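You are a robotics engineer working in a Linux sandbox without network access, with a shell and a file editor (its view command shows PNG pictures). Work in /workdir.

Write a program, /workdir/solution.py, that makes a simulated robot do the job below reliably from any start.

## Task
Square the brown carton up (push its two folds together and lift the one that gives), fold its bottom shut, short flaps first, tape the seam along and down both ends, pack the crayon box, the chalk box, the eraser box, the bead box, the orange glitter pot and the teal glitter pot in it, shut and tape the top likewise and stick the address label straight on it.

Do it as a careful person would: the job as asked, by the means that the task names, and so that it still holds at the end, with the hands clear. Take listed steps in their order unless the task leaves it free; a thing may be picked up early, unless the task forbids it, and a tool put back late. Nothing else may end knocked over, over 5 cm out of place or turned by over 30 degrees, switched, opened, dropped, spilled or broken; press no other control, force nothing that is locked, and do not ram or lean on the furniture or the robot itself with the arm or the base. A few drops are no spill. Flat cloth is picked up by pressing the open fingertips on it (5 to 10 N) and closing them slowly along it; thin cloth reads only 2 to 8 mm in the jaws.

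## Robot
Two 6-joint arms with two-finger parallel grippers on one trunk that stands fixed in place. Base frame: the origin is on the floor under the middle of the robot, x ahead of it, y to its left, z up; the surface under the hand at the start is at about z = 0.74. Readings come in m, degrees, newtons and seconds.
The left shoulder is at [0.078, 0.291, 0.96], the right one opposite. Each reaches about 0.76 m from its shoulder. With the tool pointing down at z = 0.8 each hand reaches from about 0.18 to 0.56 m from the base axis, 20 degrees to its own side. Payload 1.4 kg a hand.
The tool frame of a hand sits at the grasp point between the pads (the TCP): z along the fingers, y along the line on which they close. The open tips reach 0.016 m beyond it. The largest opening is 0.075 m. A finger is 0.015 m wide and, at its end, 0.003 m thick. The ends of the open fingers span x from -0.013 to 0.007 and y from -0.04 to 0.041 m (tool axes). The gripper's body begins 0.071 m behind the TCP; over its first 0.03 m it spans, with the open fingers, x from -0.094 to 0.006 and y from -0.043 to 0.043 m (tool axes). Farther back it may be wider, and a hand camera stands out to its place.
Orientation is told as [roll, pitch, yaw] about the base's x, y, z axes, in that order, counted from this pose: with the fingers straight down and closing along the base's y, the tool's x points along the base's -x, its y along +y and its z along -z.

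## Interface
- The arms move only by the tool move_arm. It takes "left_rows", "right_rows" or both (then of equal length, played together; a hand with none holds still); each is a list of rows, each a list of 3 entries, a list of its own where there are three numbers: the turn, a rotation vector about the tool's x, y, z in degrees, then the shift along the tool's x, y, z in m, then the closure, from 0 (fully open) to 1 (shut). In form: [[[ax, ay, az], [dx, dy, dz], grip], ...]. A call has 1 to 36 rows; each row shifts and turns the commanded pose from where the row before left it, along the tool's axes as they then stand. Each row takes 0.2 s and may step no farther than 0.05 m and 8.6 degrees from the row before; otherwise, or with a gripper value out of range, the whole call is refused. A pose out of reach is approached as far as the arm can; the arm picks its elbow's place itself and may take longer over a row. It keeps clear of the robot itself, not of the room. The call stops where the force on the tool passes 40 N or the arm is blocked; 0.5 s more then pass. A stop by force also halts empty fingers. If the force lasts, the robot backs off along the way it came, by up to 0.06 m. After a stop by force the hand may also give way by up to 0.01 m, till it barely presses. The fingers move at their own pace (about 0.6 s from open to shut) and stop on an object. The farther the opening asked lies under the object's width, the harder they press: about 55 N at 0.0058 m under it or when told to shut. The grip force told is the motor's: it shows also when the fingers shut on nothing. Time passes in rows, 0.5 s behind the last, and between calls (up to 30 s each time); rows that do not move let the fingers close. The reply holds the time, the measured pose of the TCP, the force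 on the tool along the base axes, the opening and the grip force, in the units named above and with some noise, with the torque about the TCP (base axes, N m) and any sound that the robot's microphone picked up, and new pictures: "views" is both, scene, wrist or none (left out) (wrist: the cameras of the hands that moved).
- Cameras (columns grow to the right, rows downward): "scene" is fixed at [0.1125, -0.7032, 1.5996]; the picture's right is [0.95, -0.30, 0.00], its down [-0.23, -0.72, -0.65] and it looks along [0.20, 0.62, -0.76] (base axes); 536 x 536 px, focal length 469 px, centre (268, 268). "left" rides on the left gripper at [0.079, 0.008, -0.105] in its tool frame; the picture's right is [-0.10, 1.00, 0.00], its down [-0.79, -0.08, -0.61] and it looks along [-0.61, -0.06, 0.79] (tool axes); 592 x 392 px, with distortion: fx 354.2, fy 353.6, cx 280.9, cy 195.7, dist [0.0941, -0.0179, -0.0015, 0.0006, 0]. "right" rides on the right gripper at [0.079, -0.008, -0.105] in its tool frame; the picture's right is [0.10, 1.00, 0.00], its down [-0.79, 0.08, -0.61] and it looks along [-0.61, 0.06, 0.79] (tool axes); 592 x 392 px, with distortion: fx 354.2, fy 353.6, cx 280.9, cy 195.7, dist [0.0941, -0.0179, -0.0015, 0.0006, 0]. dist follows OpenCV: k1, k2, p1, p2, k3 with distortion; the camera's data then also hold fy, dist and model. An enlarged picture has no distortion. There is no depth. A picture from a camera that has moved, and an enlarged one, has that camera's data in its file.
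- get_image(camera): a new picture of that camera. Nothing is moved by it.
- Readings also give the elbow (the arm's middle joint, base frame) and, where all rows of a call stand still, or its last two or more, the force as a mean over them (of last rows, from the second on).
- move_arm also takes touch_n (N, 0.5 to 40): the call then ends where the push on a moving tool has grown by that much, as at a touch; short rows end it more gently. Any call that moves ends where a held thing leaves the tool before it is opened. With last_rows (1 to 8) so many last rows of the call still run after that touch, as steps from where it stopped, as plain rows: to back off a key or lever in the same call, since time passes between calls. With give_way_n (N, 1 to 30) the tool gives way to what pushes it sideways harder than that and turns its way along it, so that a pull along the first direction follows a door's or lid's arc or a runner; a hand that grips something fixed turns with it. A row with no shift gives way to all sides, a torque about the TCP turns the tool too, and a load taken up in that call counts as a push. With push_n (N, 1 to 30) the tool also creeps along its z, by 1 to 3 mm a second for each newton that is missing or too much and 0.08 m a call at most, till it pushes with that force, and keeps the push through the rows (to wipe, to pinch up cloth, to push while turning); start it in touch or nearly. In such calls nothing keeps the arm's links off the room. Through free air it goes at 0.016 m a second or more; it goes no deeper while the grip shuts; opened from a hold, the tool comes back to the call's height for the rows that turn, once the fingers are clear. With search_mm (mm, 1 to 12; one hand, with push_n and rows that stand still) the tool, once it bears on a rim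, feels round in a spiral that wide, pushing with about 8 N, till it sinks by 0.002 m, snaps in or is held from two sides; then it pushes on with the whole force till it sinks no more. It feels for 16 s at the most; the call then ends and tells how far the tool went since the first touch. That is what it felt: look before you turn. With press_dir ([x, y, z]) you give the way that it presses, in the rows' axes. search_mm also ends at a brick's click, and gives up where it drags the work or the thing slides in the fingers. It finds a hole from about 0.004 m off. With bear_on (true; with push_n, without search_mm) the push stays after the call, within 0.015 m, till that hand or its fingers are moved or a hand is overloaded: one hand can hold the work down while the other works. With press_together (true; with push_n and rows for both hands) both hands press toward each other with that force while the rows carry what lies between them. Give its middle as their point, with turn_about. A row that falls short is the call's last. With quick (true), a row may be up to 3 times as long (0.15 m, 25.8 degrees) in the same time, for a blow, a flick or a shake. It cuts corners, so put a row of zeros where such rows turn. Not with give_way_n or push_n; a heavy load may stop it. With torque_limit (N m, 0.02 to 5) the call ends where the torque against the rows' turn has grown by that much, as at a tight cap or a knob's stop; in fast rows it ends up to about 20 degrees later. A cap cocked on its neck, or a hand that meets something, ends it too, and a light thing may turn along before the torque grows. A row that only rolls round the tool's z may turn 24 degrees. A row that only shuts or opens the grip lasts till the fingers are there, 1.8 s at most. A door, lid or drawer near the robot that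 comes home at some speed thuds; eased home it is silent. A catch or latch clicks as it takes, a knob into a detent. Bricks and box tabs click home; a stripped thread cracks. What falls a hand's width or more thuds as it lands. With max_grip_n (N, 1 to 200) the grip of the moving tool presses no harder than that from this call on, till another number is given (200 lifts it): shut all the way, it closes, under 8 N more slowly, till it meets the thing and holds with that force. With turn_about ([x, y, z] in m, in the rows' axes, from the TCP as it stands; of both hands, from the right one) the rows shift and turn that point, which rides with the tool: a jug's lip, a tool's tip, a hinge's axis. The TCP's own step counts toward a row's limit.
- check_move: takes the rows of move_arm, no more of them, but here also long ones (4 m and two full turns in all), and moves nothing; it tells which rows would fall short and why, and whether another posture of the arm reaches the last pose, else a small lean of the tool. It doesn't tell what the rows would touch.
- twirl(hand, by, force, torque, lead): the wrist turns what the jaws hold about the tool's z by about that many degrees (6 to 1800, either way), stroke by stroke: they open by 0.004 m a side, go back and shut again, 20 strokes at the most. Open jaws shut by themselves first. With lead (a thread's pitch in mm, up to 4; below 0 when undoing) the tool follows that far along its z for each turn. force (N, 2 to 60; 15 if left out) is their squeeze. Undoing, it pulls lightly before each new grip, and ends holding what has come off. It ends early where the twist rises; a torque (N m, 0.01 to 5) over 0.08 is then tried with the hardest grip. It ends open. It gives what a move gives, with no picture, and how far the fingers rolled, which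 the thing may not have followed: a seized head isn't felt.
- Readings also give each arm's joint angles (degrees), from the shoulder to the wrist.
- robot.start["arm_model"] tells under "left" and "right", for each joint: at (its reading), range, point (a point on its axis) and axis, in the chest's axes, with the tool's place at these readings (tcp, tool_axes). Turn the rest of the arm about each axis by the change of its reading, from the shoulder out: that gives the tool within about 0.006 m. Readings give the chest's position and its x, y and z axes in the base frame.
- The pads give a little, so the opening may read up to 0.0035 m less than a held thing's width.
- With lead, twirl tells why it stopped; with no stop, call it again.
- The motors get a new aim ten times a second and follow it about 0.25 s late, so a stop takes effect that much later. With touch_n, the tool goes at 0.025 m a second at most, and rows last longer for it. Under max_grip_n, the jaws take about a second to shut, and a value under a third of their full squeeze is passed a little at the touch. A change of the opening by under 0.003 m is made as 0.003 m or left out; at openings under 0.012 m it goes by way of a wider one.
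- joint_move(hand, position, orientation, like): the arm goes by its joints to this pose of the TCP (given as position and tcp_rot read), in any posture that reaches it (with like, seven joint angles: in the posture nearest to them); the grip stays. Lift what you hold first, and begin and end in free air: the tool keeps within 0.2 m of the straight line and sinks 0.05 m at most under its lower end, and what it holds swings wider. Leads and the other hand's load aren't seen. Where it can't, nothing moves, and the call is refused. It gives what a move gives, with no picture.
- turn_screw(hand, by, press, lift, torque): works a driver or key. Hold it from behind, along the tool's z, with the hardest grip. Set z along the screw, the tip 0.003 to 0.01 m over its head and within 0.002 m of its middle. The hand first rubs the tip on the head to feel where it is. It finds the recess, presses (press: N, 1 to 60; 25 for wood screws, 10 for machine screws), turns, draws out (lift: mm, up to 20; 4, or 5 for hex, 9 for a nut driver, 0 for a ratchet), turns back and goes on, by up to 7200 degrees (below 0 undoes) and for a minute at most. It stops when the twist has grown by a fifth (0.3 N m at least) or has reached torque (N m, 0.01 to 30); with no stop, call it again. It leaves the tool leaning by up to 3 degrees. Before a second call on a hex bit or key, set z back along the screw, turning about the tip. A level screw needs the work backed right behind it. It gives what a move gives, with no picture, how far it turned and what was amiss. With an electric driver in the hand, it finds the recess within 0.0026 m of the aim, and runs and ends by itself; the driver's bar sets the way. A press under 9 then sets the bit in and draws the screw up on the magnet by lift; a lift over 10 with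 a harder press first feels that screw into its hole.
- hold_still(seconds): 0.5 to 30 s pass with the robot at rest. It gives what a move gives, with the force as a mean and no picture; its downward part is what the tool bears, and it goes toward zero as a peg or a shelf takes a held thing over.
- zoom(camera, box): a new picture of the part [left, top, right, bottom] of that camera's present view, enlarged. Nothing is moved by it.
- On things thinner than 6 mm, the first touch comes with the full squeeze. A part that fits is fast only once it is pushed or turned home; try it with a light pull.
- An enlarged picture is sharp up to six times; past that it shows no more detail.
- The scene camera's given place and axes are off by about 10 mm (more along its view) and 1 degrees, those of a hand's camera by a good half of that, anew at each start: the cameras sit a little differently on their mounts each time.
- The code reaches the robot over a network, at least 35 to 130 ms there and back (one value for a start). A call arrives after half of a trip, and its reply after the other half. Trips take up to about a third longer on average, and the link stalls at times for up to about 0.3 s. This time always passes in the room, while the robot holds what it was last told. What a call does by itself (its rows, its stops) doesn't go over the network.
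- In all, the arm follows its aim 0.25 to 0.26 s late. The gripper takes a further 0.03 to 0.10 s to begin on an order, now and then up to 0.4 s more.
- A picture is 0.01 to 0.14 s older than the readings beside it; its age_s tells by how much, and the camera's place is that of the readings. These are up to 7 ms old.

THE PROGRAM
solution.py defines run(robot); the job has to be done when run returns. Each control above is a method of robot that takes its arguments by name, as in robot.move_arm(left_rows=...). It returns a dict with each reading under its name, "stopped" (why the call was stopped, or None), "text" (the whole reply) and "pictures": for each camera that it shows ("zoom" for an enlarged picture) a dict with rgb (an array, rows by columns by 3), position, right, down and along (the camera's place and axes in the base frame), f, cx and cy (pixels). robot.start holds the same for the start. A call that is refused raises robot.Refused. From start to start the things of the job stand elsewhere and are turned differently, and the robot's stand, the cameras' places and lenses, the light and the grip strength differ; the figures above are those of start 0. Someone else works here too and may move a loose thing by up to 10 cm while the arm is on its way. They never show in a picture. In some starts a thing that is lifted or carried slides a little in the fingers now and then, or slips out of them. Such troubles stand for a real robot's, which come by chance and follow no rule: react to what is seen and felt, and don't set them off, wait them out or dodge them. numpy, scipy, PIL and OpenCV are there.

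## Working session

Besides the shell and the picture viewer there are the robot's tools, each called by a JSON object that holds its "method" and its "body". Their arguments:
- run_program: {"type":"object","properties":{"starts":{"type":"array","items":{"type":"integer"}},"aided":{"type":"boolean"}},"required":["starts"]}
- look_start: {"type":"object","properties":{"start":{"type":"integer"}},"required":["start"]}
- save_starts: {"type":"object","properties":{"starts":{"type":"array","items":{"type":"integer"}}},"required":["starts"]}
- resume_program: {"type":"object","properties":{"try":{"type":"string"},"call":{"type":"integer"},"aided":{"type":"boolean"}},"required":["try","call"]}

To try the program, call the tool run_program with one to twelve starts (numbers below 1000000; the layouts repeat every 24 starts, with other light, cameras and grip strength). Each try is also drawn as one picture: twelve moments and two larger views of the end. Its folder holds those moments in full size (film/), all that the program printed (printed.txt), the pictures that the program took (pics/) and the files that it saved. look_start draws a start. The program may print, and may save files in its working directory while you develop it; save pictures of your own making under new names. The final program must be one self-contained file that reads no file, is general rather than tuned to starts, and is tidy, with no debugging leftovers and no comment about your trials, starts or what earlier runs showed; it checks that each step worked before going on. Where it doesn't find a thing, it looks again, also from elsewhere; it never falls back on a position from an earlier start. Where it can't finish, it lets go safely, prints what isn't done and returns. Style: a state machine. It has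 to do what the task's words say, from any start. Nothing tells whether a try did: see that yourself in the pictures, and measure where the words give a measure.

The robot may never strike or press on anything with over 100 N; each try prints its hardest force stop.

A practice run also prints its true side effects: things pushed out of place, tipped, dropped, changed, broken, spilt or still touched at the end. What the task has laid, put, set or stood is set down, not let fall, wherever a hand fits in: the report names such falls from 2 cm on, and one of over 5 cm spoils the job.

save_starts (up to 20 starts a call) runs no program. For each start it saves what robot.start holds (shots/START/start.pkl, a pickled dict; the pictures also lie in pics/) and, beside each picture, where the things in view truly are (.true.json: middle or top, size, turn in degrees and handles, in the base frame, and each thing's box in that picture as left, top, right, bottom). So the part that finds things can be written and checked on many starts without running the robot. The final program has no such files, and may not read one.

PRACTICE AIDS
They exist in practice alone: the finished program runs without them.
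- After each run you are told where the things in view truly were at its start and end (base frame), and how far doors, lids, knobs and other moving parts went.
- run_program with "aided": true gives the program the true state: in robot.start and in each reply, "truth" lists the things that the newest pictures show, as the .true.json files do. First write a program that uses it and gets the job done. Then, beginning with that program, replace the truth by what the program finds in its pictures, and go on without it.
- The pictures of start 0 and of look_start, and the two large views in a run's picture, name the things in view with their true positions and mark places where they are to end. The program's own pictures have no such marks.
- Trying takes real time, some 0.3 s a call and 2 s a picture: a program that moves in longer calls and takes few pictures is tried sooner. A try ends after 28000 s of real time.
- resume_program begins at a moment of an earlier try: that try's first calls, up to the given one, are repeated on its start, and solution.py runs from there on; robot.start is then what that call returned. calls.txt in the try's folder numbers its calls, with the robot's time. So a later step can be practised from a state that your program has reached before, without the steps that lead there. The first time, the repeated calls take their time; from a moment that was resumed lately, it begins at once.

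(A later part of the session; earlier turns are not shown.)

```bash
cd /workdir; grep -n "carton\|==" runs/104_start14/log.txt | cut -c1-170 | sed -n 1,22p; cat src/g7_see.py
```

```text
1:== fold #165 t305 wall 0
16:   #208 carton (466,-44,861) -34 th90 (90,90,1,90) o0.93 c1.58 s0.77 |  Kb:90 Lb:90 Rb:90 Kw:93 Rw:87 in (466,-43,901) -35.0
18:   #215 carton (464,-53,861) -34 th90 (90,90,36,90) o0.78 c1.42 s0.49 |  Kb:90 Fb:35 Lb:90 Rb:90 Kw:93 Lw:87 in (461,-51,901) -36.0
20:== tape #217 t414 wall 160
23:   #232 carton (461,-49,861) -35 th90 (90,90,95,90) o0.87 c1.84 s0.74 |  Kb:90 Fb:90 Lb:90 Kw:93 Lw:87 in (462,-49,901) -36.0
61:== check_tape #275 t525 wall 368
62:   #276 carton (460,-47,861) -35 th90 (90,90,93,90) o0.96 c1.95 s1.00 |  in (460,-47,901) -35.0
63:== turn #285 t550 wall 392
80:   #310 carton (281,52,788) -41 th90 (4,3,-5,0) o0.98 c1.85 s1.00 |  Kb:90 Fb:90 Lb:90 Rb:90 Kw:92 Rw:88 in (348,-2,851) 48.0
81:== centre #310 t586 wall 433
85:   #320 carton (484,-67,788) -37 th90 (11,22,-6,3) o0.97 c1.95 s1.00 |  Kb:90 Fb:90 Rb:90 Kw:92 Rw:88 in (526,-98,851) 53.0
86:== centre #320 t621 wall 476
90:   #328 carton (487,-70,788) -35 th90 (10,21,-6,2) o0.97 c1.95 s1.00 |  Kb:90 Fb:90 Kw:92 Rw:88 in (530,-99,851) 56.0
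91:== centre #328 t646 wall 501
95:   #338 carton (514,-81,788) -31 th90 (13,20,-5,2) o0.97 c1.95 s1.00 |  Kb:90 Kw:92 Rw:88 in (561,-107,851) 60.0
96:== centre #338 t669 wall 527
100:   #349 carton (527,-93,788) -32 th90 (13,20,-5,2) o0.98 c1.96 s1.00 |  Kb:90 Kw:92 Rw:88 in (574,-120,851) 59.0
101:== centre #349 t693 wall 553
105:   #359 carton (555,-99,788) -27 th90 (15,17,-9,6) o0.97 c1.95 s1.00 |  Kb:90 Kw:92 Rw:88 in (603,-124,851) 64.0
106:== centre #359 t717 wall 579
110:   #369 carton (557,-103,788) -28 th90 (15,17,-8,5) o0.98 c1.96 s1.00 |  Kb:90 Kw:92 Rw:88 in (604,-128,851) 63.0
111:== centre #369 t743 wall 611


# ---------------------------------------------------------------- finding things
#
# A thing is found by painting its outline over a picture and moving it until it covers its own colours.

def tint(own, otherwise=0.3):
    """Evidence for a thing in each pixel: 1 for its own colour, -1 for the table's."""
    return lambda rgb: np.where(own(rgb), 1, np.where(is_table(rgb), -1, otherwise)).astype(np.float32)


def hued(hues, saturations, values=(45, 999)):
    return lambda rgb: coloured(rgb, hues, saturations, values)


def is_bright_green(rgb):
    return coloured(rgb, (105, 160), (.28, 1)) & (rgb[..., 1] - (rgb[..., 0] + rgb[..., 2]) / 2 > 41)


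def is_white(rgb):
    return coloured(rgb, (0, 360), (0, .2), (135, 999)) & ~is_table(rgb)


def drum(x, y, radius, low, high):
    return np.array([vec(x + radius * cos(a), y + radius * sin(a), z) for a in range(0, 360, 20) for z in (low, high)])


def brick(low, high, frame=BASE):
    return corners_of(block(frame, low, high))


# A look has layers, each a tint and the convex parts that have it, and the ways that the thing may be turned.
Look = namedtuple("Look", "layers yaws")
COLOURS = {"crayon box": hued((41, 70), (.38, 1)), "chalk box": is_bright_green,
           "eraser box": hued((250, 285), (.25, 1)), "bead box": hued((318, 352), (.14, .6)),
           "orange glitter pot": hued((14, 35), (.57, 1), (150, 999)), "teal glitter pot": hued((174, 196), (.42, 1))}
CARD_FACE = Pose(np.zeros(3), rot(Y, 25))
LOOKS = {name: Look([(tint(COLOURS[name]), [drum(0, 0, good.size[0] / 2, 0, good.size[2]) if is_round(good) else rim(good)])],
                    [0] if is_round(good) else range(0, 180, 10)) for name, good in GOODS.items()}
LOOKS["gun"] = Look([(tint(hued((348, 372), (.42, 1)), -.6),
                      [drum(.032, .009, .034, .052, .056), brick((-.153, -.028, .013), (-.028, -.006, .045))])], range(0, 360, 8))
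LOOKS["feeder"] = Look([(tint(hued((190, 260), (.08, .6), (10, 130)), 0), [brick((-.031, -.058, 0), (.083, .058, .072))]),
                        (tint(is_white, -.6), [brick((*-LABEL / 2, .075), (*LABEL / 2, .075))])], range(0, 360, 10))
LOOKS["card"] = Look([(tint(is_white, .5), [brick((0, -.21, 0), (.003, .21, .297), CARD_FACE)])], range(-40, 41, 10))
BOARD = tint(hued((14, 50), (.24, .9), (25, 999)), -.1)

Fit = namedtuple("Fit", "found own contrast seen")
UNSEEN = Fit(None, 0.0, 0.0, 0.0)


class View:
    """A picture redrawn round a point, as evidence for the layers of a look."""

    SIZE = 200

    def __init__(self, camera, middle, radius, tints):
        away = middle - camera.pose.p
        self.pose = Pose(camera.pose.p, axes(away, x=camera.pose.R[:, 0]))
        self.f = self.SIZE / 2 * np.sqrt(max(dot(away, away) / radius ** 2 - 1, .7))
        across = (np.arange(self.SIZE) - (self.SIZE - 1) / 2) / self.f
        spots = self.pose @ np.stack(np.broadcast_arrays(across, across[:, None], 1.0), -1)
        self.rgb, self.seen = camera.colours(spots)
        self.evidence = [test(self.rgb) * self.seen for test in tints]

    def project(self, points):
        local = self.pose.local(points)
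        return local[..., :2] * (self.f / np.maximum(local[..., 2:], .02)) + (self.SIZE - 1) / 2

    def masks(self, layers):
        picture = np.zeros((self.SIZE, self.SIZE), np.uint8)
        for number, parts in enumerate(layers, 1):
            for part in parts:
                cv2.fillConvexPoly(picture, cv2.convexHull((16 * self.project(part) + .5).astype(np.int32)), number, shift=4)
        return [(picture == number + 1).view(np.uint8) for number in range(len(layers))]

    def score(self, layers):
        return sum(cv2.mean(evidence, mask)[0] * cv2.countNonZero(mask)
                   for evidence, mask in zip(self.evidence, self.masks(layers)))

    def evidence_round(self, layers):
        """For the last layer: the evidence within its outline and round it, and how much of it is seen."""
        mask = self.masks(layers)[-1]
        ring = cv2.dilate(mask, np.ones((17, 17), np.uint8)) > cv2.dilate(mask, np.ones((5, 5), np.uint8))
        within = self.evidence[-1][(mask > 0) & self.seen]
        return within, self.evidence[-1][ring & self.seen], len(within) / max(mask.sum(), 1)


def judged(views, found, layers):
    within, ring, seen = zip(*(view.evidence_round(layers) for view in views))
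    within, ring = np.concatenate(within), np.concatenate(ring)
    if min(len(within), len(ring)) < 20:
        return UNSEEN
    return Fit(found, (within == 1).mean(), within.mean() - ring.mean(), sum(seen))


def search(score, spread, rounds=20):
    """The numbers with the highest score, sought at random in a cloud that narrows round the best ones."""
    random, size = np.random.default_rng(0), 12 + 4 * len(spread)
    weights = np.log(size // 4 + .5) - np.log(np.arange(1, size // 4 + 1))
    weights /= weights.sum()
    best, cloud = np.zeros(len(spread)), np.diag(np.square(spread) + 1e-14)
    for _ in range(rounds):
        steps = random.normal(size=(size, len(spread))) @ np.linalg.cholesky(cloud).T
        good = steps[np.argsort([-score(best + step) for step in steps])[:len(weights)]]
        best, cloud = best + weights @ good, .5 * cloud + .5 * good.T @ (good * weights[:, None])
    return best


def layers_at(look, place):
    return [[place @ part for part in parts] for _, parts in look.layers]


def views_of(cameras, points, margin, tints):
    middle = (points.min(0) + points.max(0)) / 2
    return [View(camera, middle, np.linalg.norm(points - middle, axis=1).max() + margin, tints) for camera in cameras]


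def locate(cameras, look, place, spread=.01, turns=(0,)):
    """Where a thing lies that is near a place, turned from it by about one of these angles."""
    anchor = place @ look.layers[0][1][0].mean(0)
    starts = [place.turned(rot(Z, turn), anchor) for turn in turns]
    points = np.vstack([part for start in starts for parts in layers_at(look, start) for part in parts])
    views = views_of(cameras, points, .01 + 2 * spread, [test for test, _ in look.layers])

    def score(place):
        return sum(view.score(layers_at(look, place)) for view in views)

    def varied(x):
        return start.turned(rot(Z, x[2]), anchor).shifted(vec(x[0], x[1], 0))

    start = max(starts, key=score)
    found = varied(search(lambda x: score(varied(x)), (spread, spread, 8.0 * (len(look.yaws) > 1))))
    return judged(views, found, layers_at(look, found))


def spot(camera, look):
    """The likeliest place of a thing anywhere in a picture."""
    test, (part, *_) = look.layers[0]
    anchor, step = part.mean(0), .002
    size = np.sqrt(part[:, :2].var(0).mean())
    points = grid((.1, -.75), (1.05, .75), step, TABLE + (part[:, 2].max() + anchor[2]) / 2)
    colours, seen = camera.colours(points)
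    own = cv2.resize(((test(colours) == 1) & seen).astype(np.float32), None, fx=.5, fy=.5, interpolation=cv2.INTER_AREA)
    points = points[:2 * own.shape[0]:2, :2 * own.shape[1]:2]
    density = cv2.GaussianBlur(own, (0, 0), .35 * size / step) - cv2.GaussianBlur(own, (0, 0), size / step)
    fits = []
    for _ in range(3):
        at = points[np.unravel_index(density.argmax(), density.shape)]
        density[np.linalg.norm(points - at, axis=-1) < 2 * size] = 0
        fit = locate([camera], look, level(*(at - anchor)[:2], TABLE, 0), size / 3, look.yaws)
        fits.append(fit if fit is UNSEEN else locate([camera], look, fit.found, size / 6, (0, 90)[:1 + (len(look.yaws) == 18)]))
    return max(fits, key=lambda fit: fit.own * fit.contrast * min(fit.seen / .4, 1))


def table_top(camera):
    """The corners of what a picture shows of the table."""
    points = grid((.1, -.9), (1.3, .9), .005, TABLE)
    colours, seen = camera.colours(points)
    pieces, _ = ndimage.label(ndimage.binary_opening(is_table(colours) & seen, iterations=3))
    sizes = np.bincount(pieces.ravel())
    green = points[(pieces > 0) & (sizes[pieces] > 400)][:, :2]
    return cv2.convexHull(green.astype(np.float32))[:, 0]


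def grounded(carton):
    return carton._replace(pose=carton.pose.shifted((TABLE - panel_corners(carton)[..., 2].min()) * Z))


def panel_corners(carton):
    return np.array([corners_of(panel) for panel in carton.panels])


def open_edges(carton, eye):
    """Points on the edges of the upper flaps and on the corners of the walls, their directions,
    which of them lie on a cut edge that shows the board's flutes, and which are in sight."""
    panels = carton.panels
    frames, halves = stack([panel.pose for panel in panels]), np.array([panel.half for panel in panels])
    along = np.linspace(-.85, .85, 6)
    spots = vec(*[(0, t, 1) for t in np.linspace(-.9, .9, 20)], *[(0, s, t) for s in (1, -1) for t in along])
    points = frames.p[:8, None] + np.einsum("nij,nkj->nki", frames.R[:8], spots * halves[:8, None])
    directions = np.where(spots[:, 2:] == 1, frames.R[:8, None, :, 1], frames.R[:8, None, :, 2])
    points, directions = points.reshape(-1, 3), directions.reshape(-1, 3)
    start, end = (np.einsum("nji,nkj->nki", frames.R, p - frames.p[:, None]) for p in (points, eye[None]))
    part = start[..., :1] / (start[..., :1] - end[..., :1] + 1e-9)
    crossed = (np.abs(start + part * (end - start))[..., 1:] < halves[:, None, 1:]).all(-1)
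    cut = np.outer(np.arange(8) > 3, spots[:, 2] == 1).ravel()
    return points, directions, cut, ~(crossed & (np.abs(start[..., 0]) > .005) & (part[..., 0] > 0)).any(0)


def locate_carton(cameras, carton, spread=.012, turn=6.0, shear=0.0, bend=(6.0,) * 4):
    """The carton as it stands or lies, from a guess and how far its place, corner and upper flaps may be off."""
    views = views_of(cameras, panel_corners(carton).reshape(-1, 3), .015 + 2 * spread, [BOARD])
    slopes = [np.dstack(np.gradient(cv2.GaussianBlur(np.log(view.rgb.sum(-1) + 30), (0, 0), .9))[::-1]) * view.seen[..., None]
              for view in views]
    spreads = vec(spread, spread, turn, shear, *bend)

    def varied(x):
        pose = carton.pose.turned(rot(Z, x[2]), carton.pose.p).shifted(vec(x[0], x[1], 0))
        return grounded(Carton(pose, carton.corner + x[3], tuple(np.clip(carton.upper + x[4:], -40, 100)), carton.lower))

    def score(x, sharp=0.0):
        guess = varied(x)
        total = sum(view.score([panel_corners(guess)]) for view in views) - 12 * np.sum(np.log1p((x / (spreads + 1e-6)) ** 2 / 2))
        for view, slope in zip(views, slopes) if sharp else ():
            points, directions, cut, shown = open_edges(guess, view.pose.p)
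            pixels = view.project(points)
            along = unit(view.project(points + .01 * directions) - pixels)
            there = cv2.remap(slope, pixels[None].astype(np.float32), None, cv2.INTER_LINEAR)[0]
            step, flutes = np.abs(dot(there, along[:, ::-1] * vec(-1, 1))), np.abs(dot(there, along)) * cut
            total += sharp * (np.minimum(step / .06, 1) + 1.5 * np.minimum(flutes / .04, 1)) @ shown
        return total

    x = search(score, spreads, 16)
    for _ in range(3):
        before = x
        for side in np.argsort(bend)[::-1][:np.count_nonzero(bend)]:
            x = max((x + (angle - carton.upper[side] - x[4 + side]) * np.eye(8)[4 + side] for angle in np.arange(-25, 101, 2.5)),
                    key=lambda x: score(x, 6))
        settled = np.abs(x - before).max() < 12
        fine = np.minimum(spreads, vec(.002, .002, 1, 1.5, 3, 3, 3, 3) * (1 if settled else 4))
        x = x + search(lambda step: score(x + step, 6), fine, 12)
        if settled:
            break
    return judged(views, varied(x), [panel_corners(varied(x))])


def is_sure(fit, seen=.5):
    return fit.own > .15 and fit.contrast > .8 and fit.seen > seen


def outline_of(name, place):
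    """The block that the arms keep away from."""
    if name in GOODS:
        return solid(GOODS[name], place)
    return {"gun": block(place, (-.155, -.065, 0), (.155, .065, .06)), "feeder": feeder_under(place.shifted(.075 * Z)),
            "card": block(place @ CARD_FACE, (0, -.21, 0), (.15, .21, .3))}[name]


class Eyes:
    """Knows where the things lie, and looks for them again when asked."""

    LOOKOUTS = (("left", .45, .35), ("right", .45, -.35), ("left", .6, .15), ("right", .6, -.1), ("left", .35, .1))

    def __init__(self, body):
        self.body, self.places, self.table = body, {}, None

    def on_table(self, points):
        """How far points lie within the table's edges."""
        return inside(self.table, points)

    def note(self, name, place):
        self.places[name], self.body.things[name] = place, outline_of(name, place)
        return place

    def beside_carton(self, name, camera):
        """The picture, with what the carton may hide of one of the goods marked as unseen."""
        carton = self.body.things.get("carton")
        if name in GOODS and isinstance(carton, Carton):
            camera = camera.placed(camera.pose)
            camera.clear = camera.clear.copy()
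            points = panel_corners(carton).reshape(-1, 3)
            if camera.pose.local(points)[:, 2].min() > .03:
                cv2.fillConvexPoly(camera.clear, cv2.convexHull(camera.project(points).astype(np.int32)), 0)
        return camera

    def overviews(self):
        """Pictures of the table: from the scene camera, and then from hands that are free to look round."""
        body = self.body
        body.park(*body.idle)
        camera = body.overview()
        if self.table is None:
            self.table = table_top(camera)
        yield camera.confine(self.table)
        for hand, x, y in self.LOOKOUTS:
            if hand in body.idle:
                camera = body.view(hand, vec(x, y, TABLE), .4)
                body.park(hand)
                yield camera.confine(self.table)

    def seek(self, *names):
        """Look for things all over the table; give the names of those that were not found."""
        missing = list(names)
        for camera in self.overviews():
            for name in list(missing):
                fit = spot(self.beside_carton(name, camera), LOOKS[name]); seen(name, fit, [camera])
                if is_sure(fit, .4):
                    self.note(name, fit.found)
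                    missing.remove(name)
            if not missing:
                break
        return missing

    def find(self, name):
        if self.seek(name):
            raise Trouble(f"the {name} is not to be seen")
        return self.places[name]

    def confirm(self, name, hand):
        """Whether a hand's camera, or else the scene camera, shows the thing about where it was; notes just where."""
        was, cameras = self.places[name], [self.body.picture(hand)]
        if name in GOODS:
            cameras.append(self.beside_carton(name, self.body.look(was.p, .12)))
        fit = locate(cameras, LOOKS[name], was, .006); seen(name, fit, cameras)
        if is_sure(fit, .2):
            return near(self.note(name, fit.found), was, .012, 8)
        self.find(name)
        return False

    def flat(self, guess=None):
        """The frame of the flat carton: near a guess, or anywhere on the table."""
        body = self.body
        flat = guess and flat_from_edges([body.look(guess.p, .28)], guess)
        for camera in () if flat else self.overviews():
            flat = spot_flat(camera)
            close = flat and (body.look(flat.p, .28) if near(camera.pose, body.scene.pose, .1, 10) else camera)
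            flat = flat and facing_of_flat(close, flat)
            flat = flat and (flat_from_edges([close], flat) or flat)
            if flat:
                break
        if not flat:
            raise Trouble("the flat carton is not to be seen")
        body.things["carton"] = moved(FLAT, flat); seen("flat", flat, [])
        return flat

    def glance(self, guess, hand, **doubt):
        """The carton as the scene camera and a hand's camera show it just now; the guess if they do not."""
        cameras = [self.body.picture(hand), self.body.look(guess.pose.p + .03 * Z, .26)]
        fit = locate_carton(cameras, guess, spread=.008, turn=3, **doubt); seen("carton", fit, cameras, guess, doubt)
        self.body.things["carton"] = fit.found if fit.own > .84 and fit.contrast > 1.4 else guess
        return self.body.things["carton"]

    def carton(self, guess, views=1, **doubt):
        """The carton as it is now, from a guess and at least so many views; None if it is not like that."""
        body = self.body
        points = panel_corners(guess).reshape(-1, 3)
        body.things["carton"] = guess
        body.unblock(points)
        cameras = [body.look(points.mean(0), .26)]
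        for hand in [None] + body.idle[::-1]:
            if hand:
                cameras.append(body.view(hand, guess.pose.p, .38, guess.pose.R @ vec(-SIDE[hand], 0, 1)))
                body.park(hand)
            if len(cameras) < min(views, 1 + len(body.idle)):
                continue
            fit = locate_carton(cameras, guess, **doubt); seen("carton", fit, cameras, guess, doubt)
            if fit.own > .84 and fit.contrast > 1.55 and fit.seen > .55:
                body.things["carton"] = fit.found
                return fit.found
        return None
```

```bash
cd /workdir; python3 - <<'E'
import re
p='src/g4_turn.py'; s=open(p).read()
s=s.replace("AXLE = vec(-.085, 0, .02)","AXLE = vec(-.068, 0, .01)")
s=s.replace("""    angles = np.array([0, 15, 32, 54, 54, 64, 76, 88, 98, 108, 120, 140, 160, 180])
    lifts = np.array([0, 0, 0, .015, .015] + [-.005] * 8 + [-.002])
""","""    angles = np.array([0, 15, 32, 44, 54, 66, 78, 88, 98, 108, 120, 140, 160, 180])
    lifts = np.array([0, 0, 0, .004, .014, .008] + [-.005] * 7 + [-.002])
""")
s=s.replace("keys = [0, 3, 7, 10, 13]","keys = [0, 4, 7, 10, 13]")
s=s.replace("""        turning = Slerp(keys, Rotation.from_matrix(
            smoothest(body.rooms(hand, points[keys], [TABLE_TOP] + body.surroundings, [[sweep]] * len(keys)))))
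""","""        rooms = body.rooms(hand, points[keys], [TABLE_TOP] + body.surroundings, [[sweep]] * len(keys))
        turning = Slerp(keys, Rotation.from_matrix(smoothest(rooms, 25 * SIDE[hand] * ATTITUDES[:, :, 2] @ inward)))
""")
s=s.replace("body.move([-6 * inward] * 2, [6 * inward] * 2); dbg(0)","body.move([-7 * inward] * 2, [7 * inward] * 2); dbg(0)")
open(p,'w').write(s)
E
cat > dev/y7.py <<'E'
def dbg(t):
    arms(t); b = SPY.job.body
    log('   gap %.0f' % (1000 * norm(b.left.tip - b.right.tip)))
    if t in (0, 44, 54, 66, 108, 180):
        snap(t, size=.22)
        if t < 70:
            for h in HANDS: keep(b.picture(h), '%s_%s' % (t, h))
    if norm(b.left.tip - b.right.tip) < .148: raise RuntimeError
def experiment(job, body):
    turn_over(body, job.carton); snap('end')
E
dev/b.sh dev/y7.py runs/104_start14/ck_0285_turn.pkl
```

```text
resume: runs/104_start14/ck_0285_turn.pkl
```

{"method": "resume_program", "body": {"try": "104_start14", "call": 285, "aided": true}}

```text
start 14: the program ran to its end; ended at 575 s after 27 calls; force stops 0; side effects: none; picture: runs/106_start14/film.png
truly, at the start (base frame, m): brown carton middle [0.458, 0.111, 0.742], turned -97.0 degrees; crayon box middle [0.397, 0.357, 0.75], turned -139.0 degrees; brown carton inside top [0.419, 0.116, 0.818], turned -97.0 degrees; chalk box middle [0.515, 0.395, 0.752], turned -133.0 degrees; eraser box middle [0.652, 0.281, 0.754], turned -88.0 degrees; bead box middle [0.668, 0.488, 0.755], turned 157.0 degrees; orange glitter pot middle [0.612, 0.379, 0.761], turned -89.0 degrees; teal glitter pot middle [0.458, 0.507, 0.761], turned 27.0 degrees; address label middle [0.58, -0.406, 0.815], turned -89.0 degrees; brown carton back bottom flap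 middle [0.357, -0.027, 0.751], turned to 0.0 degrees (shut 90.0, open 0.0); brown carton back wall middle [0.44, -0.037, 0.751], turned to 178.0 degrees (shut 90.0, open 0.0); brown carton front bottom flap middle [0.375, 0.122, 0.742], turned to 0.0 degrees (shut 90.0, open 0.0); brown carton left bottom flap middle [0.383, 0.151, 0.748], turned to 0.0 degrees (shut 90.0, open 0.0); brown carton left wall middle [0.462, 0.141, 0.748], turned to 2.0 degrees (shut 90.0, open 0.0); brown carton back top flap middle [0.523, -0.048, 0.751], turned to 0.0 degrees (shut 90.0, open 0.0); brown carton front top flap middle [0.542, 0.101, 0.742], turned to 0.0 degrees (shut 90.0, open 0.0)
truly, at the end (base frame, m): brown carton middle [0.341, -0.059, 0.848], turned 62.0 degrees; crayon box middle [0.397, 0.357, 0.75], turned -139.0 degrees; chalk box middle [0.515, 0.395, 0.752], turned -133.0 degrees; eraser box middle [0.652, 0.281, 0.754], turned -88.0 degrees; bead box middle [0.668, 0.488, 0.755], turned 157.0 degrees; orange glitter pot middle [0.612, 0.379, 0.761], turned -89.0 degrees; teal glitter pot middle [0.458, 0.507, 0.761], turned 27.0 degrees; address label middle [0.58, -0.406, 0.815], turned -89.0 degrees; brown carton left wall middle [0.376, 0.005, 0.955], turned to 87.7 degrees (shut 90.0, open 0.0); brown carton left bottom flap middle [0.413, -0.015, 0.917], turned to 89.9 degrees (shut 90.0, open 0.0); brown carton left top flap middle [0.305, 0.043, 0.955], turned to 0.1 degrees (shut 90.0, open 0.0); brown carton back wall middle [0.414, 0.076, 0.849], turned to 92.3 degrees (shut 90.0, open 0.0); brown carton back bottom flap middle [0.436, 0.021, 0.847], turned to 90.2 degrees (shut 90.0, open 0.0); brown carton front bottom flap middle [0.399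, -0.047, 0.85], turned to 90.2 degrees (shut 90.0, open 0.0); brown carton back top flap middle [0.341, 0.116, 0.849], turned to -0.3 degrees (shut 90.0, open 0.0); brown carton front top flap middle [0.268, -0.018, 0.848], turned to 1.4 degrees (shut 90.0, open 0.0)
truly, parts that move: brown carton back bottom flap turns from 90 (shut) to 0 (open) degrees: 0 at the start, 0 to 90.2 on the way, 90.2 at the end; brown carton back wall turns from 90 (shut) to 0 (open) degrees: 178 at the start, 92.3 to 178 on the way, 92.3 at the end; brown carton front bottom flap turns from 90 (shut) to 0 (open) degrees: 0 at the start, 0 to 90.2 on the way, 90.2 at the end; brown carton left bottom flap turns from 90 (shut) to 0 (open) degrees: 0 at the start, 0 to 89.9 on the way, 89.9 at the end; brown carton left wall turns from 90 (shut) to 0 (open) degrees: 2 at the start, 2 to 87.7 on the way, 87.7 at the end; brown carton back top flap turns from 90 (shut) to 0 (open) degrees: 0 at the start, -0.4 to 0 on the way, -0.3 at the end; brown carton front top flap turns from 90 (shut) to 0 (open) degrees: 0 at the start, 0 to 1.5 on the way, 1.4 at the end; brown carton left top flap turns from 90 (shut) to 0 (open) degrees: -0 at the start, -0 to 0.1 on the way, 0.1 at the end
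failed: - b.right.tip) < .148: raise RuntimeError
                                              ^^^^^^^^^^^^^^^^^^
RuntimeError

state turn todo 9
```

```bash
cd /workdir; dev/l.sh 3 0.62 | cut -c1-200 | head -32
```

```text
/workdir/runs/106_start14
  attitudes (17,17,15,18,15) (-15,-85,-50) (17,-94,-31)
  attitudes (18,21,29,21,21) (48,82,-31) (48,82,-31)
#295 t568 0 l (447,58,865) e(-5,-2,-6) r(0,2,0) f(-4,-5,0) w0 F10 L(-10,9,-9) | r (364,-78,873) e(8,-1,2) r(0,-1,-1) f(5,9,-1) w0 F9 L(10,-13,-10)
   gap 159
   #296 0  Kb:90 Fb:90 Lb:90
#299 t569 15 l (436,68,903) e(-4,-1,-10) r(0,2,-1) f(-4,-3,1) w0 F9 L(-10,9,10) | r (356,-69,924) e(12,-1,11) r(1,-3,-1) f(5,10,-4) w0 F7 L(-10,-9,10)
   gap 160
#300 t570 32 l (422,76,937) e(-4,-2,-8) r(0,2,-1) f(-3,-3,1) w0 F9 L(-10,9,10) | r (341,-60,955) e(10,-2,10) r(1,-3,-1) f(5,10,-4) w0 F7 L(-10,-9,10)
   gap 160
#301 t572 44 l (414,82,955) e(-3,-3,-6) r(0,2,-1) f(-4,-2,1) w0 F10 L(-10,9,10) | r (329,-53,969) e(8,-1,8) r(1,-3,-1) f(5,9,-3) w0 F7 L(-10,-9,10)
   gap 160
   #302 44  Kb:90 Fb:90 Lb:90
#305 t573 54 l (404,87,967) e(-4,-3,-7) r(0,2,-1) f(-3,-2,1) w0 F9 L(-10,9,10) | r (320,-49,979) e(7,-3,5) r(0,-2,-2) f(5,11,-3) w0 F6 L(-10,-9,10)
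   gap 161
   #306 54  Kb:90 Fb:90 Lb:90
#309 t575 66 l (408,70,959) e(-19,-7,-4) r(0,5,-2) f(3,-5,2) w0 F7 L(-10,9,-10) | r (339,-58,968) e(8,1,6) r(0,-2,-2) f(-1,-1,3) w0 F4 L(10,-9,-10)
   gap 146
   #310 66  Kb:90 Fb:90 Lb:90
Traceback (most recent call last):
  File "solution.py", line 2983, in run
    experiment(job, job.body)
    ~~~~~~~~~~^^^^^^^^^^^^^^^
  File "solution.py", line 2996, in experiment
    turn_over(body, job.carton); snap('end')
    ~~~~~~~~~^^^^^^^^^^^^^^^^^^
  File "solution.py", line 1779, in turn_over
    body.move(left[k], right[k], speed=.08); dbg(angles[k])
                                             ~~~^^^^^^^^^^^
  File "solution.py", line 2994, in dbg
    if norm(b.left.tip - b.right.tip) < .148: raise RuntimeError
                                              ^^^^^^^^^^^^^^^^^^
```

View /workdir/tmp/m.png

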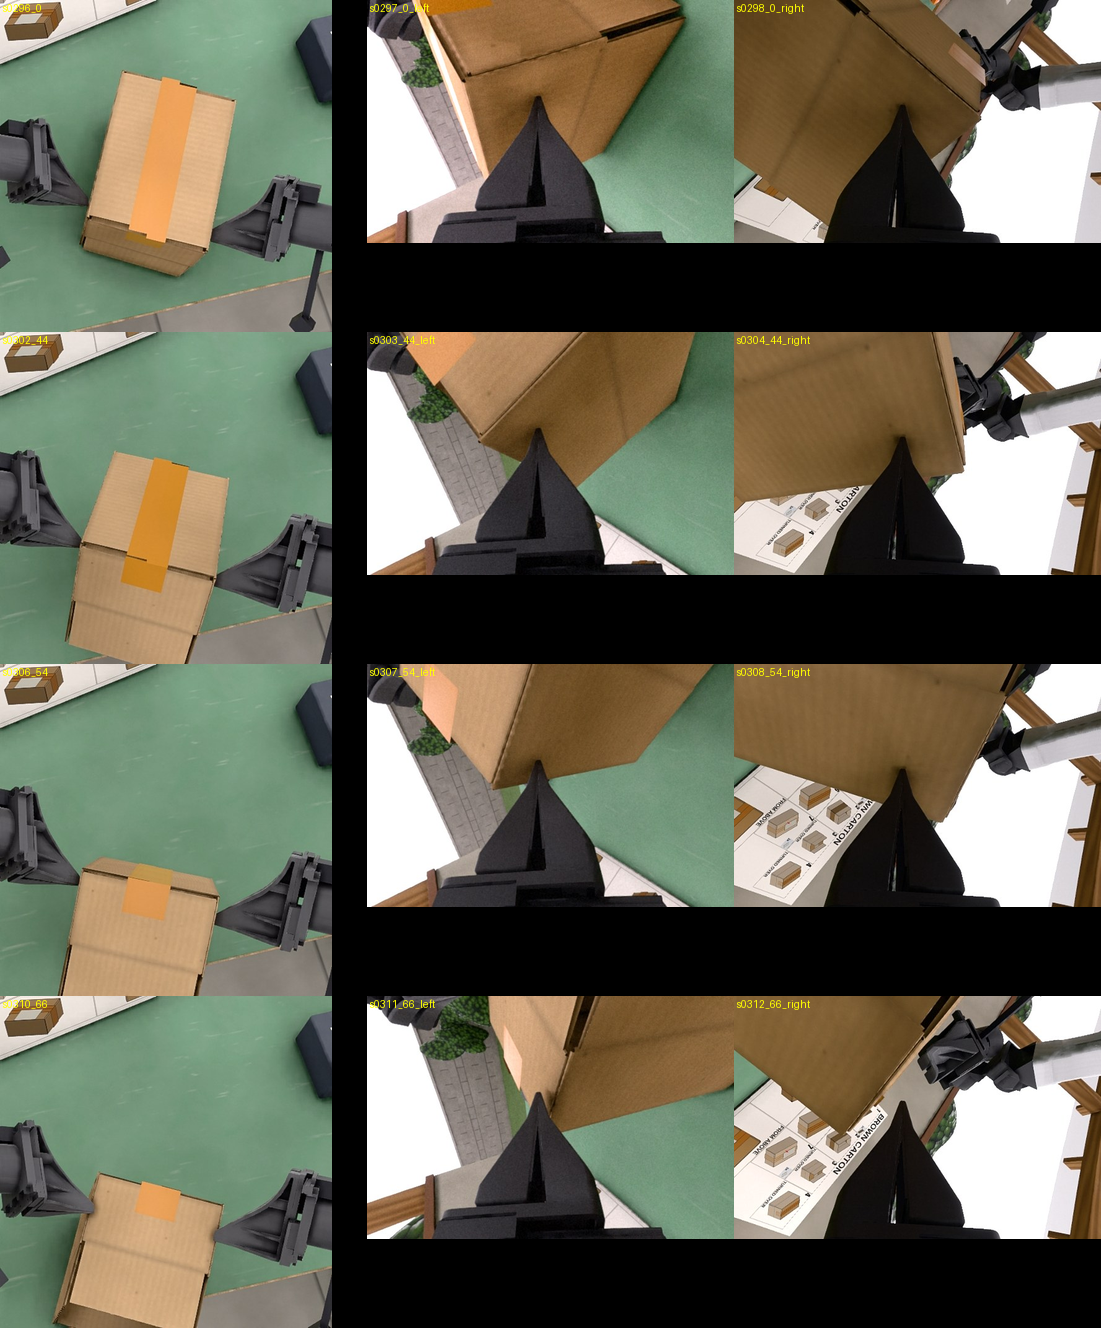

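```bash
cd /workdir; grep -ln "def tube" dev/*.py dev/old/*.py 2>/dev/null; grep -h -A32 "^def tube" $(grep -ln "^def tube" dev/*.py dev/old/*.py 2>/dev/null | head -1) | head -60; sed -n 60,77p runs/076_start14/log.txt | cut -c1-200
```

```text
dev/clamplib.py
dev/devlib_old.py
dev/e24.py
dev/e25.py
def tube_true():
    t=SPY.truth['brown carton']; return level(t['centre'][0],t['centre'][1],TABLE+.0787,t['yaw'])
def parts(tag=''):
    log('    ',tag,' '.join('%s%s%s'%(n.split()[2][0].upper() if n.split()[2]!='back' else 'K',n.split()[3][0],ints(1000*vec(*t['centre']))) for n,t in sorted(SPY.truth.items()) if n.startswith('brown carton') and n.endswith('wall') and t['call']==SPY.calls))
def turn_path(T,E,ks,half=vec(.1085,.1213,.0787)):
    out=[]
    for k in ks:
        P=T.toward(E,k); low=np.abs(P.R[2])@half
        out.append(Pose(vec(P.p[0],P.p[1],TABLE+low+(.02 if 0<k<1 else 0)),P.R))
    return out
def plan_clamp(body,T,E):
    opts=[(be,s,ph) for be,s in ((20,-1),(32,-1),(20,1),(32,1),(45,1),(58,1)) for ph in range(20,101,10)]
    W=turn_path(T,E,np.linspace(0,1,5)); out={}
    for h in HANDS:
        holds=[clamp_pose(vec(-.1085*SIDE[h],0,.012 if h=='left' else .025),X*SIDE[h],-cos(ph)*Z+sin(ph)*Y,be,s) for be,s,ph in opts]
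        e=body.ease(h,[[P@H for P in W] for H in holds],[block(BASE,(0,-1,.5),(1,1,.74))]); k=e.argmax(); out[h]=holds[k]; log(h,opts[k],round(e[k]))
    return out['left'],out['right']
#314 t557 0 l (457,70,873) e(-4,-3,-8) r(0,1,0) f(-3,-4,0) w0 F11 L(-10,11,-12) | r (358,-57,881) e(2,0,0) r(0,0,0) f(5,6,-3) w0 F10 L(10,-11,1)
   #315 0  Kb:90 Fb:90 Lb:90 Kt:1 Lt:-1 Kw:90 Lw:90 in (476,-44,901) -39.0 F (428,-104,862) tilt 90
    tube (476,-44,861) yaw -38 axis (0,0,-100) th 90 n8 res 1.0
#316 t558 15 l (456,77,921) e(2,-2,-6) r(0,0,0) f(-5,-1,3) w0 F6 L(-10,-9,10) | r (354,-46,931) e(5,5,4) r(1,-2,0) f(1,2,1) w0 F7 L(-10,-11,10)
   #317 15  Kb:90 Fb:90 Lb:90 Kt:1 Lt:-1 Kw:90 Lw:90 in (472,-42,924) -43.0 F (411,-92,888) tilt 91
    tube (463,-35,886) yaw -43 axis (-22,18,-96) th 90 n8 res 1.0
#318 t559 32 l (446,85,952) e(1,-1,-10) r(1,0,0) f(-5,-1,4) w0 F5 L(-10,-9,10) | r (344,-39,966) e(4,5,3) r(2,-2,0) f(1,1,2) w0 F7 L(-10,-11,10)
   #319 32  Kb:90 Fb:90 Lb:90 Kt:1 Lt:-1 Kw:90 Lw:90 in (458,-35,934) -45.0 F (389,-78,904) tilt 93
    tube (441,-22,900) yaw -45 axis (-41,32,-86) th 90 n8 res 1.1
#320 t561 54 l (436,92,982) e(2,-2,-13) r(1,1,0) f(-5,0,5) w0 F6 L(-10,-9,10) | r (332,-30,997) e(2,6,2) r(1,-1,1) f(1,0,4) w0 F5 L(-10,-11,10)
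   #321 54  Kb:90 Fb:90 Lb:90 Kt:1 Lt:-1 Kw:90 Lw:90 in (383,13,897) -169.0 F (302,-10,914) tilt 100
    tube (357,43,901) yaw -170 axis (-67,73,11) th 90 n8 res 1.1
#322 t562 54 l (435,92,983) e(1,-3,-12) r(1,1,-1) f(-5,-1,4) w0 F6 L(-10,-9,10) | r (331,-31,996) e(1,4,1) r(1,-1,0) f(1,0,3) w0 F7 L(-10,-11,10)
   #323 54  Kb:90 Fb:90 Lb:90 Kt:1 Lt:-1 Kw:90 Lw:90 in (400,0,903) -91.0 F (318,-25,908) tilt 98
    tube (373,28,898) yaw -91 axis (-70,70,-13) th 90 n8 res 1.2
#324 t563 64 l (440,85,969) e(-7,1,-2) r(0,1,-1) f(-1,-7,-2) w0 F6 L(10,9,-10) | r (342,-44,969) e(0,2,-2) r(0,0,0) f(3,3,2) w0 F5 L(10,9,-10)
   #325 64  Kb:90 Fb:90 Lb:90 Kt:1 Lt:-1 Kw:90 Lw:90 in (425,-10,888) -51.0 F (344,-39,880) tilt 92
    tube (397,17,877) yaw -52 axis (-70,66,-26) th 90 n8 res 0.5
```

```bash
cd /workdir; grep -h -A26 "^def tube" dev/devlib_old.py | head -50
```

```text
def tube_truth(guess, theta=None):
    """Fit the tube's centre frame (x A->C, y to top flaps, z front->back) to the truth of the newest picture."""
    L, S = .2135, .1535
    T = {n[13:]: t for n, t in SPY.truth.items() if n.startswith('brown carton') and t['call'] == SPY.calls and 'centre' in t}
    ths = [t['now'] if n.split()[0] != 'back' else 180 - t['now'] for n, t in T.items() if n.endswith('wall')]
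    th = ths[0] if ths else theta
    d = vec(cos(th), 0, sin(th)); n_ = vec(sin(th), 0, -cos(th))
    walls = {'front': (-S / 2 * d, Z, .0465), 'back': (S / 2 * d, -Z, .0465), 'left': (-L / 2 * X, n_, .0425), 'right': (L / 2 * X, -n_, .0425)}
    a, b, flaps = [], [], {}
    for n, t in T.items():
        w = n.split() or ['front', 'wall']; c, inw, h = walls[w[0]]
        if w[1] != 'wall':
            s = 1 if w[1] == 'top' else -1; f = t['now']; flaps[w[0][0].upper().replace('B', 'K') + w[1][0]] = f
            c = c + s * Y * (h + .0375 * cos(f)) + inw * .0375 * sin(f)
        a.append(c); b.append(t['centre'])
    a, b = np.array(a), np.array(b)
    at = lambda x: Pose(guess.p + x[:3], from_rotvec(x[3:]) @ guess.R)
    fit = least_squares(lambda x: np.r_[(at(x) @ a - b).ravel(), 1e-6 * x[3:]], np.zeros(6))
    P = at(fit.x); log('    tube', ints(1000 * P.p), 'yaw %.0f axis %s th %.0f n%d res %.1f' % (P.yaw, ints(100 * P.R[:, 1]), th, len(a), 1000 * np.abs(fit.fun).max()))
    return P, th, flaps
def true_carton(guess, tag='', size=.25):
    """snapshot + Carton (z toward the bottom flaps) from the truth"""
    snap(tag, guess.pose.p + .03 * Z, size)
    T, th, f = tube_truth(guess.pose @ Pose(np.zeros(3), rot(X, -90)), guess.corner)
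    up = tuple(f.get(k + 'b', a) for k, a in zip('LRFK', guess.upper)); lo = tuple(f.get(k + 't', a) for k, a in zip('LRFK', guess.lower))
    return Carton(T @ Pose(np.zeros(3), rot(X, 90)), th, up, lo)
def upright(C): return C._replace(pose=level(*C.pose.p, C.pose.yaw))
```

```bash
cd /workdir; cat >> dev/devlib.py <<'E'
def true_frame(guess):
    """The carton's true frame (z toward the bottom flaps) from the newest picture's truth."""
    T = {n[13:]: t for n, t in SPY.truth.items() if n.startswith('brown carton') and t['call'] == SPY.calls and 'centre' in t}
    walls = {'front': (-SHORT / 2 * Y, Y, .0465), 'back': (SHORT / 2 * Y, -Y, .0465), 'left': (-LONG / 2 * X, X, .0425), 'right': (LONG / 2 * X, -X, .0425)}
    a, b = [], []
    for n, t in T.items():
        w = n.split() or ['front', 'wall']; c, inw, h = walls[w[0]]
        if w[1] != 'wall': c = c + (-1 if w[1] == 'top' else 1) * Z * (h + .0375 * cos(t['now'])) + inw * .0375 * sin(t['now'])
        a.append(c); b.append(t['centre'])
    if len(a) < 3: return None
    a, b = np.array(a), np.array(b); R, _ = Rotation.align_vectors(b - b.mean(0), a - a.mean(0)); R = R.as_matrix()
    return Pose(b.mean(0) - R @ a.mean(0), R)
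E
cat > dev/y7.py <<'E'
def dbg(t):
    arms(t); b = SPY.job.body
    snap(t, size=.22); F = true_frame(None)
    if F is not None: log('   gap %.0f' % (1000 * norm(b.left.tip - b.right.tip)), 'in carton', ints(1000 * F.local(b.left.tip)), ints(1000 * F.local(b.right.tip)), 'turn %.0f' % angle_of(F.R[2, 2], -F.R[2, 0]), 'y', ints(100 * F.R[:, 1]))
    if t == 54:
        for k in range(3): dbg(54.1)
    if norm(b.left.tip - b.right.tip) < .148: raise RuntimeError('slip')
def experiment(job, body):
    turn_over(body, job.carton); snap('end')
E
dev/b.sh dev/y7.py runs/104_start14/ck_0285_turn.pkl
```

```text
resume: runs/104_start14/ck_0285_turn.pkl
```

{"method": "resume_program", "body": {"try": "104_start14", "call": 285, "aided": true}}

```text
start 14: the program ran to its end; ended at 574 s after 23 calls; force stops 0; side effects: none; picture: runs/107_start14/film.png
truly, at the start (base frame, m): brown carton middle [0.458, 0.111, 0.742], turned -97.0 degrees; crayon box middle [0.397, 0.357, 0.75], turned -139.0 degrees; brown carton inside top [0.419, 0.116, 0.818], turned -97.0 degrees; chalk box middle [0.515, 0.395, 0.752], turned -133.0 degrees; eraser box middle [0.652, 0.281, 0.754], turned -88.0 degrees; bead box middle [0.668, 0.488, 0.755], turned 157.0 degrees; orange glitter pot middle [0.612, 0.379, 0.761], turned -89.0 degrees; teal glitter pot middle [0.458, 0.507, 0.761], turned 27.0 degrees; address label middle [0.58, -0.406, 0.815], turned -89.0 degrees; brown carton back bottom flap middle [0.357, -0.027, 0.751], turned to 0.0 degrees (shut 90.0, open 0.0); brown carton back wall middle [0.44, -0.037, 0.751], turned to 178.0 degrees (shut 90.0, open 0.0); brown carton front bottom flap middle [0.375, 0.122, 0.742], turned to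 0.0 degrees (shut 90.0, open 0.0); brown carton left bottom flap middle [0.383, 0.151, 0.748], turned to 0.0 degrees (shut 90.0, open 0.0); brown carton left wall middle [0.462, 0.141, 0.748], turned to 2.0 degrees (shut 90.0, open 0.0); brown carton back top flap middle [0.523, -0.048, 0.751], turned to 0.0 degrees (shut 90.0, open 0.0); brown carton front top flap middle [0.542, 0.101, 0.742], turned to 0.0 degrees (shut 90.0, open 0.0)
truly, at the end (base frame, m): brown carton middle [0.351, -0.061, 0.848], turned 71.0 degrees; crayon box middle [0.397, 0.357, 0.75], turned -139.0 degrees; chalk box middle [0.515, 0.395, 0.752], turned -133.0 degrees; eraser box middle [0.652, 0.281, 0.754], turned -88.0 degrees; bead box middle [0.668, 0.488, 0.755], turned 157.0 degrees; orange glitter pot middle [0.612, 0.379, 0.761], turned -89.0 degrees; teal glitter pot middle [0.458, 0.507, 0.761], turned 27.0 degrees; address label middle [0.58, -0.406, 0.815], turned -89.0 degrees; brown carton left wall middle [0.375, 0.008, 0.955], turned to 87.6 degrees (shut 90.0, open 0.0); brown carton left top flap middle [0.299, 0.034, 0.955], turned to 0.1 degrees (shut 90.0, open 0.0); brown carton back wall middle [0.401, 0.085, 0.849], turned to 92.4 degrees (shut 90.0, open 0.0); brown carton back bottom flap middle [0.432, 0.034, 0.847], turned to 90.2 degrees (shut 90.0, open 0.0); brown carton front top flap middle [0.272, -0.033, 0.848], turned to 1.3 degrees (shut 90.0, open 0.0); brown carton front bottom flap middle [0.407, -0.039, 0.85], turned to 90.2 degrees (shut 90.0, open 0.0); brown carton back top flap middle [0.321, 0.112, 0.849], turned to -0.1 degrees (shut 90.0, open 0.0); brown carton right wall middle [0.377, 0.016, 0.742], turned to 87.6 degrees (shut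 90.0, open 0.0)
truly, parts that move: brown carton back bottom flap turns from 90 (shut) to 0 (open) degrees: 0 at the start, 0 to 90.2 on the way, 90.2 at the end; brown carton back wall turns from 90 (shut) to 0 (open) degrees: 178 at the start, 92.3 to 178 on the way, 92.4 at the end; brown carton front bottom flap turns from 90 (shut) to 0 (open) degrees: 0 at the start, 0 to 90.2 on the way, 90.2 at the end; brown carton left bottom flap turns from 90 (shut) to 0 (open) degrees: 0 at the start, 0 to 89.9 on the way, 89.9 at the end; brown carton left wall turns from 90 (shut) to 0 (open) degrees: 2 at the start, 2 to 87.7 on the way, 87.6 at the end; brown carton back top flap turns from 90 (shut) to 0 (open) degrees: 0 at the start, -0.4 to 0 on the way, -0.1 at the end; brown carton front top flap turns from 90 (shut) to 0 (open) degrees: 0 at the start, 0 to 1.5 on the way, 1.3 at the end; brown carton left top flap turns from 90 (shut) to 0 (open) degrees: -0 at the start, -0 to 0.1 on the way, 0.1 at the end
failed:  raise RuntimeError('slip')
                                              ^^^^^^^^^^^^^^^^^^^^^^^^^^
RuntimeError: slip

state turn todo 9
```

```bash
cd /workdir; dev/l.sh 3 0.62 | cut -c1-200 | grep -v "Kb:" | head -32
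```

```text
/workdir/runs/107_start14
  attitudes (17,17,15,18,15) (-15,-85,-50) (17,-94,-31)
  attitudes (18,21,29,21,21) (48,82,-31) (48,82,-31)
#294 t567 0 l (448,58,864) e(-4,-2,-8) r(0,2,0) f(-3,-5,0) w0 F12 L(-10,9,-9) | r (359,-75,871) e(3,2,0) r(0,-1,-1) f(6,9,-1) w0 F10 L(21,-12,-26)
   gap 160 in carton (-68,78,2) (-70,-82,10) turn -0 y (54,84,0)
#296 t568 15 l (438,67,903) e(-2,-2,-10) r(1,1,0) f(-4,-3,1) w0 F10 L(-10,9,10) | r (348,-65,921) e(4,3,8) r(1,-2,0) f(4,7,-2) w0 F7 L(-10,-9,10)
   gap 160 in carton (-63,79,12) (-74,-81,14) turn 11 y (51,86,-8)
#298 t570 32 l (426,75,935) e(0,-3,-10) r(1,1,-1) f(-4,-2,2) w0 F10 L(-10,9,10) | r (333,-55,954) e(2,4,9) r(1,-2,0) f(4,7,-2) w0 F7 L(-10,-9,10)
   gap 161 in carton (-63,80,16) (-72,-81,11) turn 26 y (52,84,-12)
#300 t571 44 l (415,82,952) e(-2,-3,-9) r(1,2,-1) f(-3,-3,1) w0 F8 L(-10,9,10) | r (324,-50,970) e(3,2,8) r(1,-2,0) f(5,9,-3) w0 F7 L(-10,-9,10)
   gap 161 in carton (-64,79,17) (-70,-81,9) turn 41 y (51,85,-12)
#302 t572 54 l (407,87,967) e(-2,-3,-8) r(1,2,-1) f(-3,-2,1) w0 F10 L(-10,9,10) | r (316,-45,980) e(2,1,6) r(1,-2,0) f(5,10,-3) w0 F6 L(-10,-9,10)
   gap 161 in carton (-68,79,20) (-64,-82,9) turn 80 y (51,85,-12)
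#303 t572 54.1 l (407,87,967) e(-2,-3,-8) r(1,2,-1) f(-3,-2,1) w0 F10 L(-10,9,10) | r (316,-45,980) e(2,1,6) r(1,-2,0) f(5,10,-3) w0 F6 L(-10,-9,10)
   gap 161 in carton (-78,79,25) (-66,-81,8) turn 73 y (49,85,-19)
#304 t572 54.1 l (407,87,967) e(-2,-3,-8) r(1,2,-1) f(-3,-2,1) w0 F10 L(-10,9,10) | r (316,-45,980) e(2,1,6) r(1,-2,0) f(5,10,-3) w0 F6 L(-10,-9,10)
   gap 161 in carton (-78,79,25) (-67,-81,7) turn 67 y (49,85,-19)
#305 t572 54.1 l (407,87,967) e(-2,-3,-8) r(1,2,-1) f(-3,-2,1) w0 F10 L(-10,9,10) | r (316,-45,980) e(2,1,6) r(1,-2,0) f(5,10,-3) w0 F6 L(-10,-9,10)
   gap 161 in carton (-78,79,25) (-68,-81,7) turn 66 y (49,85,-19)
#307 t574 66 l (409,65,963) e(-18,-12,0) r(-2,6,-2) f(3,-3,1) w0 F7 L(-10,9,-10) | r (338,-56,971) e(6,3,8) r(1,-2,-1) f(-1,-2,2) w0 F5 L(10,-9,-10)
   gap 141 in carton (-114,64,15) (-124,-74,-14) turn 90 y (32,95,2)
Traceback (most recent call last):
  File "solution.py", line 2983, in run
    experiment(job, job.body)
    ~~~~~~~~~~^^^^^^^^^^^^^^^
  File "solution.py", line 3007, in experiment
    turn_over(body, job.carton); snap('end')
    ~~~~~~~~~^^^^^^^^^^^^^^^^^^
  File "solution.py", line 1779, in turn_over
    body.move(left[k], right[k], speed=.08); dbg(angles[k])
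                                             ~~~^^^^^^^^^^^
  File "solution.py", line 3005, in dbg
```

```bash
cd /workdir; sed -i 's/body.move(\[-7 \* inward\] \* 2, \[7 \* inward\] \* 2)/body.move([-12 * inward] * 2, [12 * inward] * 2)/' src/g4_turn.py; sed -i 's/for k in range(3): dbg(54.1)/b.wait(1); dbg(54.1)/' dev/y7.py; dev/b.sh dev/y7.py runs/104_start14/ck_0285_turn.pkl
```

```text
resume: runs/104_start14/ck_0285_turn.pkl
```

{"method": "resume_program", "body": {"try": "104_start14", "call": 285, "aided": true}}

```text
start 14: the program ran to its end; ended at 576 s after 23 calls; force stops 0; side effects: mailing left top is still touched; picture: runs/108_start14/film.png
truly, at the start (base frame, m): brown carton middle [0.458, 0.111, 0.742], turned -97.0 degrees; crayon box middle [0.397, 0.357, 0.75], turned -139.0 degrees; brown carton inside top [0.419, 0.116, 0.818], turned -97.0 degrees; chalk box middle [0.515, 0.395, 0.752], turned -133.0 degrees; eraser box middle [0.652, 0.281, 0.754], turned -88.0 degrees; bead box middle [0.668, 0.488, 0.755], turned 157.0 degrees; orange glitter pot middle [0.612, 0.379, 0.761], turned -89.0 degrees; teal glitter pot middle [0.458, 0.507, 0.761], turned 27.0 degrees; address label middle [0.58, -0.406, 0.815], turned -89.0 degrees; brown carton back bottom flap middle [0.357, -0.027, 0.751], turned to 0.0 degrees (shut 90.0, open 0.0); brown carton back wall middle [0.44, -0.037, 0.751], turned to 178.0 degrees (shut 90.0, open 0.0); brown carton front bottom flap middle [0.375, 0.122, 0.742], turned to 0.0 degrees (shut 90.0, open 0.0); brown carton left bottom flap middle [0.383, 0.151, 0.748], turned to 0.0 degrees (shut 90.0, open 0.0); brown carton left wall middle [0.462, 0.141, 0.748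], turned to 2.0 degrees (shut 90.0, open 0.0); brown carton back top flap middle [0.523, -0.048, 0.751], turned to 0.0 degrees (shut 90.0, open 0.0); brown carton front top flap middle [0.542, 0.101, 0.742], turned to 0.0 degrees (shut 90.0, open 0.0)
truly, at the end (base frame, m): brown carton middle [0.459, -0.104, 0.848], turned 76.0 degrees; crayon box middle [0.397, 0.357, 0.75], turned -139.0 degrees; chalk box middle [0.515, 0.395, 0.752], turned -133.0 degrees; eraser box middle [0.652, 0.281, 0.754], turned -88.0 degrees; bead box middle [0.668, 0.488, 0.755], turned 157.0 degrees; orange glitter pot middle [0.612, 0.379, 0.761], turned -89.0 degrees; teal glitter pot middle [0.458, 0.507, 0.761], turned 27.0 degrees; address label middle [0.58, -0.406, 0.815], turned -89.0 degrees; brown carton left top flap middle [0.399, -0.015, 0.952], turned to 4.4 degrees (shut 90.0, open 0.0); brown carton left wall middle [0.476, -0.034, 0.955], turned to 87.7 degrees (shut 90.0, open 0.0); brown carton front top flap middle [0.378, -0.084, 0.848], turned to 1.2 degrees (shut 90.0, open 0.0); brown carton back top flap middle [0.414, 0.064, 0.849], turned to 0.6 degrees (shut 90.0, open 0.0); brown carton back wall middle [0.495, 0.045, 0.849], turned to 92.3 degrees (shut 90.0, open 0.0); brown carton back bottom flap middle [0.53, -0.003, 0.847], turned to 90.2 degrees (shut 90.0, open 0.0); brown carton front bottom flap middle [0.512, -0.078, 0.85], turned to 90.2 degrees (shut 90.0, open 0.0); brown carton right top flap middle [0.4, -0.007, 0.742], turned to 1.1 degrees (shut 90.0, open 0.0)
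truly, parts that move: brown carton back bottom flap turns from 90 (shut) to 0 (open) degrees: 0 at the start, 0 to 90.2 on the way, 90.2 at the end; brown carton back wall turns from 90 (shut) to 0 (open) degrees: 178 at the start, 92.3 to 178 on the way, 92.3 at the end; brown carton front bottom flap turns from 90 (shut) to 0 (open) degrees: 0 at the start, 0 to 90.2 on the way, 90.2 at the end; brown carton left bottom flap turns from 90 (shut) to 0 (open) degrees: 0 at the start, 0 to 89.9 on the way, 89.9 at the end; brown carton left wall turns from 90 (shut) to 0 (open) degrees: 2 at the start, 2 to 87.7 on the way, 87.7 at the end; brown carton back top flap turns from 90 (shut) to 0 (open) degrees: 0 at the start, -0.2 to 0.6 on the way, 0.6 at the end; brown carton front top flap turns from 90 (shut) to 0 (open) degrees: 0 at the start, 0 to 1.5 on the way, 1.2 at the end; brown carton left top flap turns from 90 (shut) to 0 (open) degrees: -0 at the start, -0 to 4.5 on the way, 4.4 at the end
failed:  raise RuntimeError('slip')
                                              ^^^^^^^^^^^^^^^^^^^^^^^^^^
RuntimeError: slip

state turn todo 9
```

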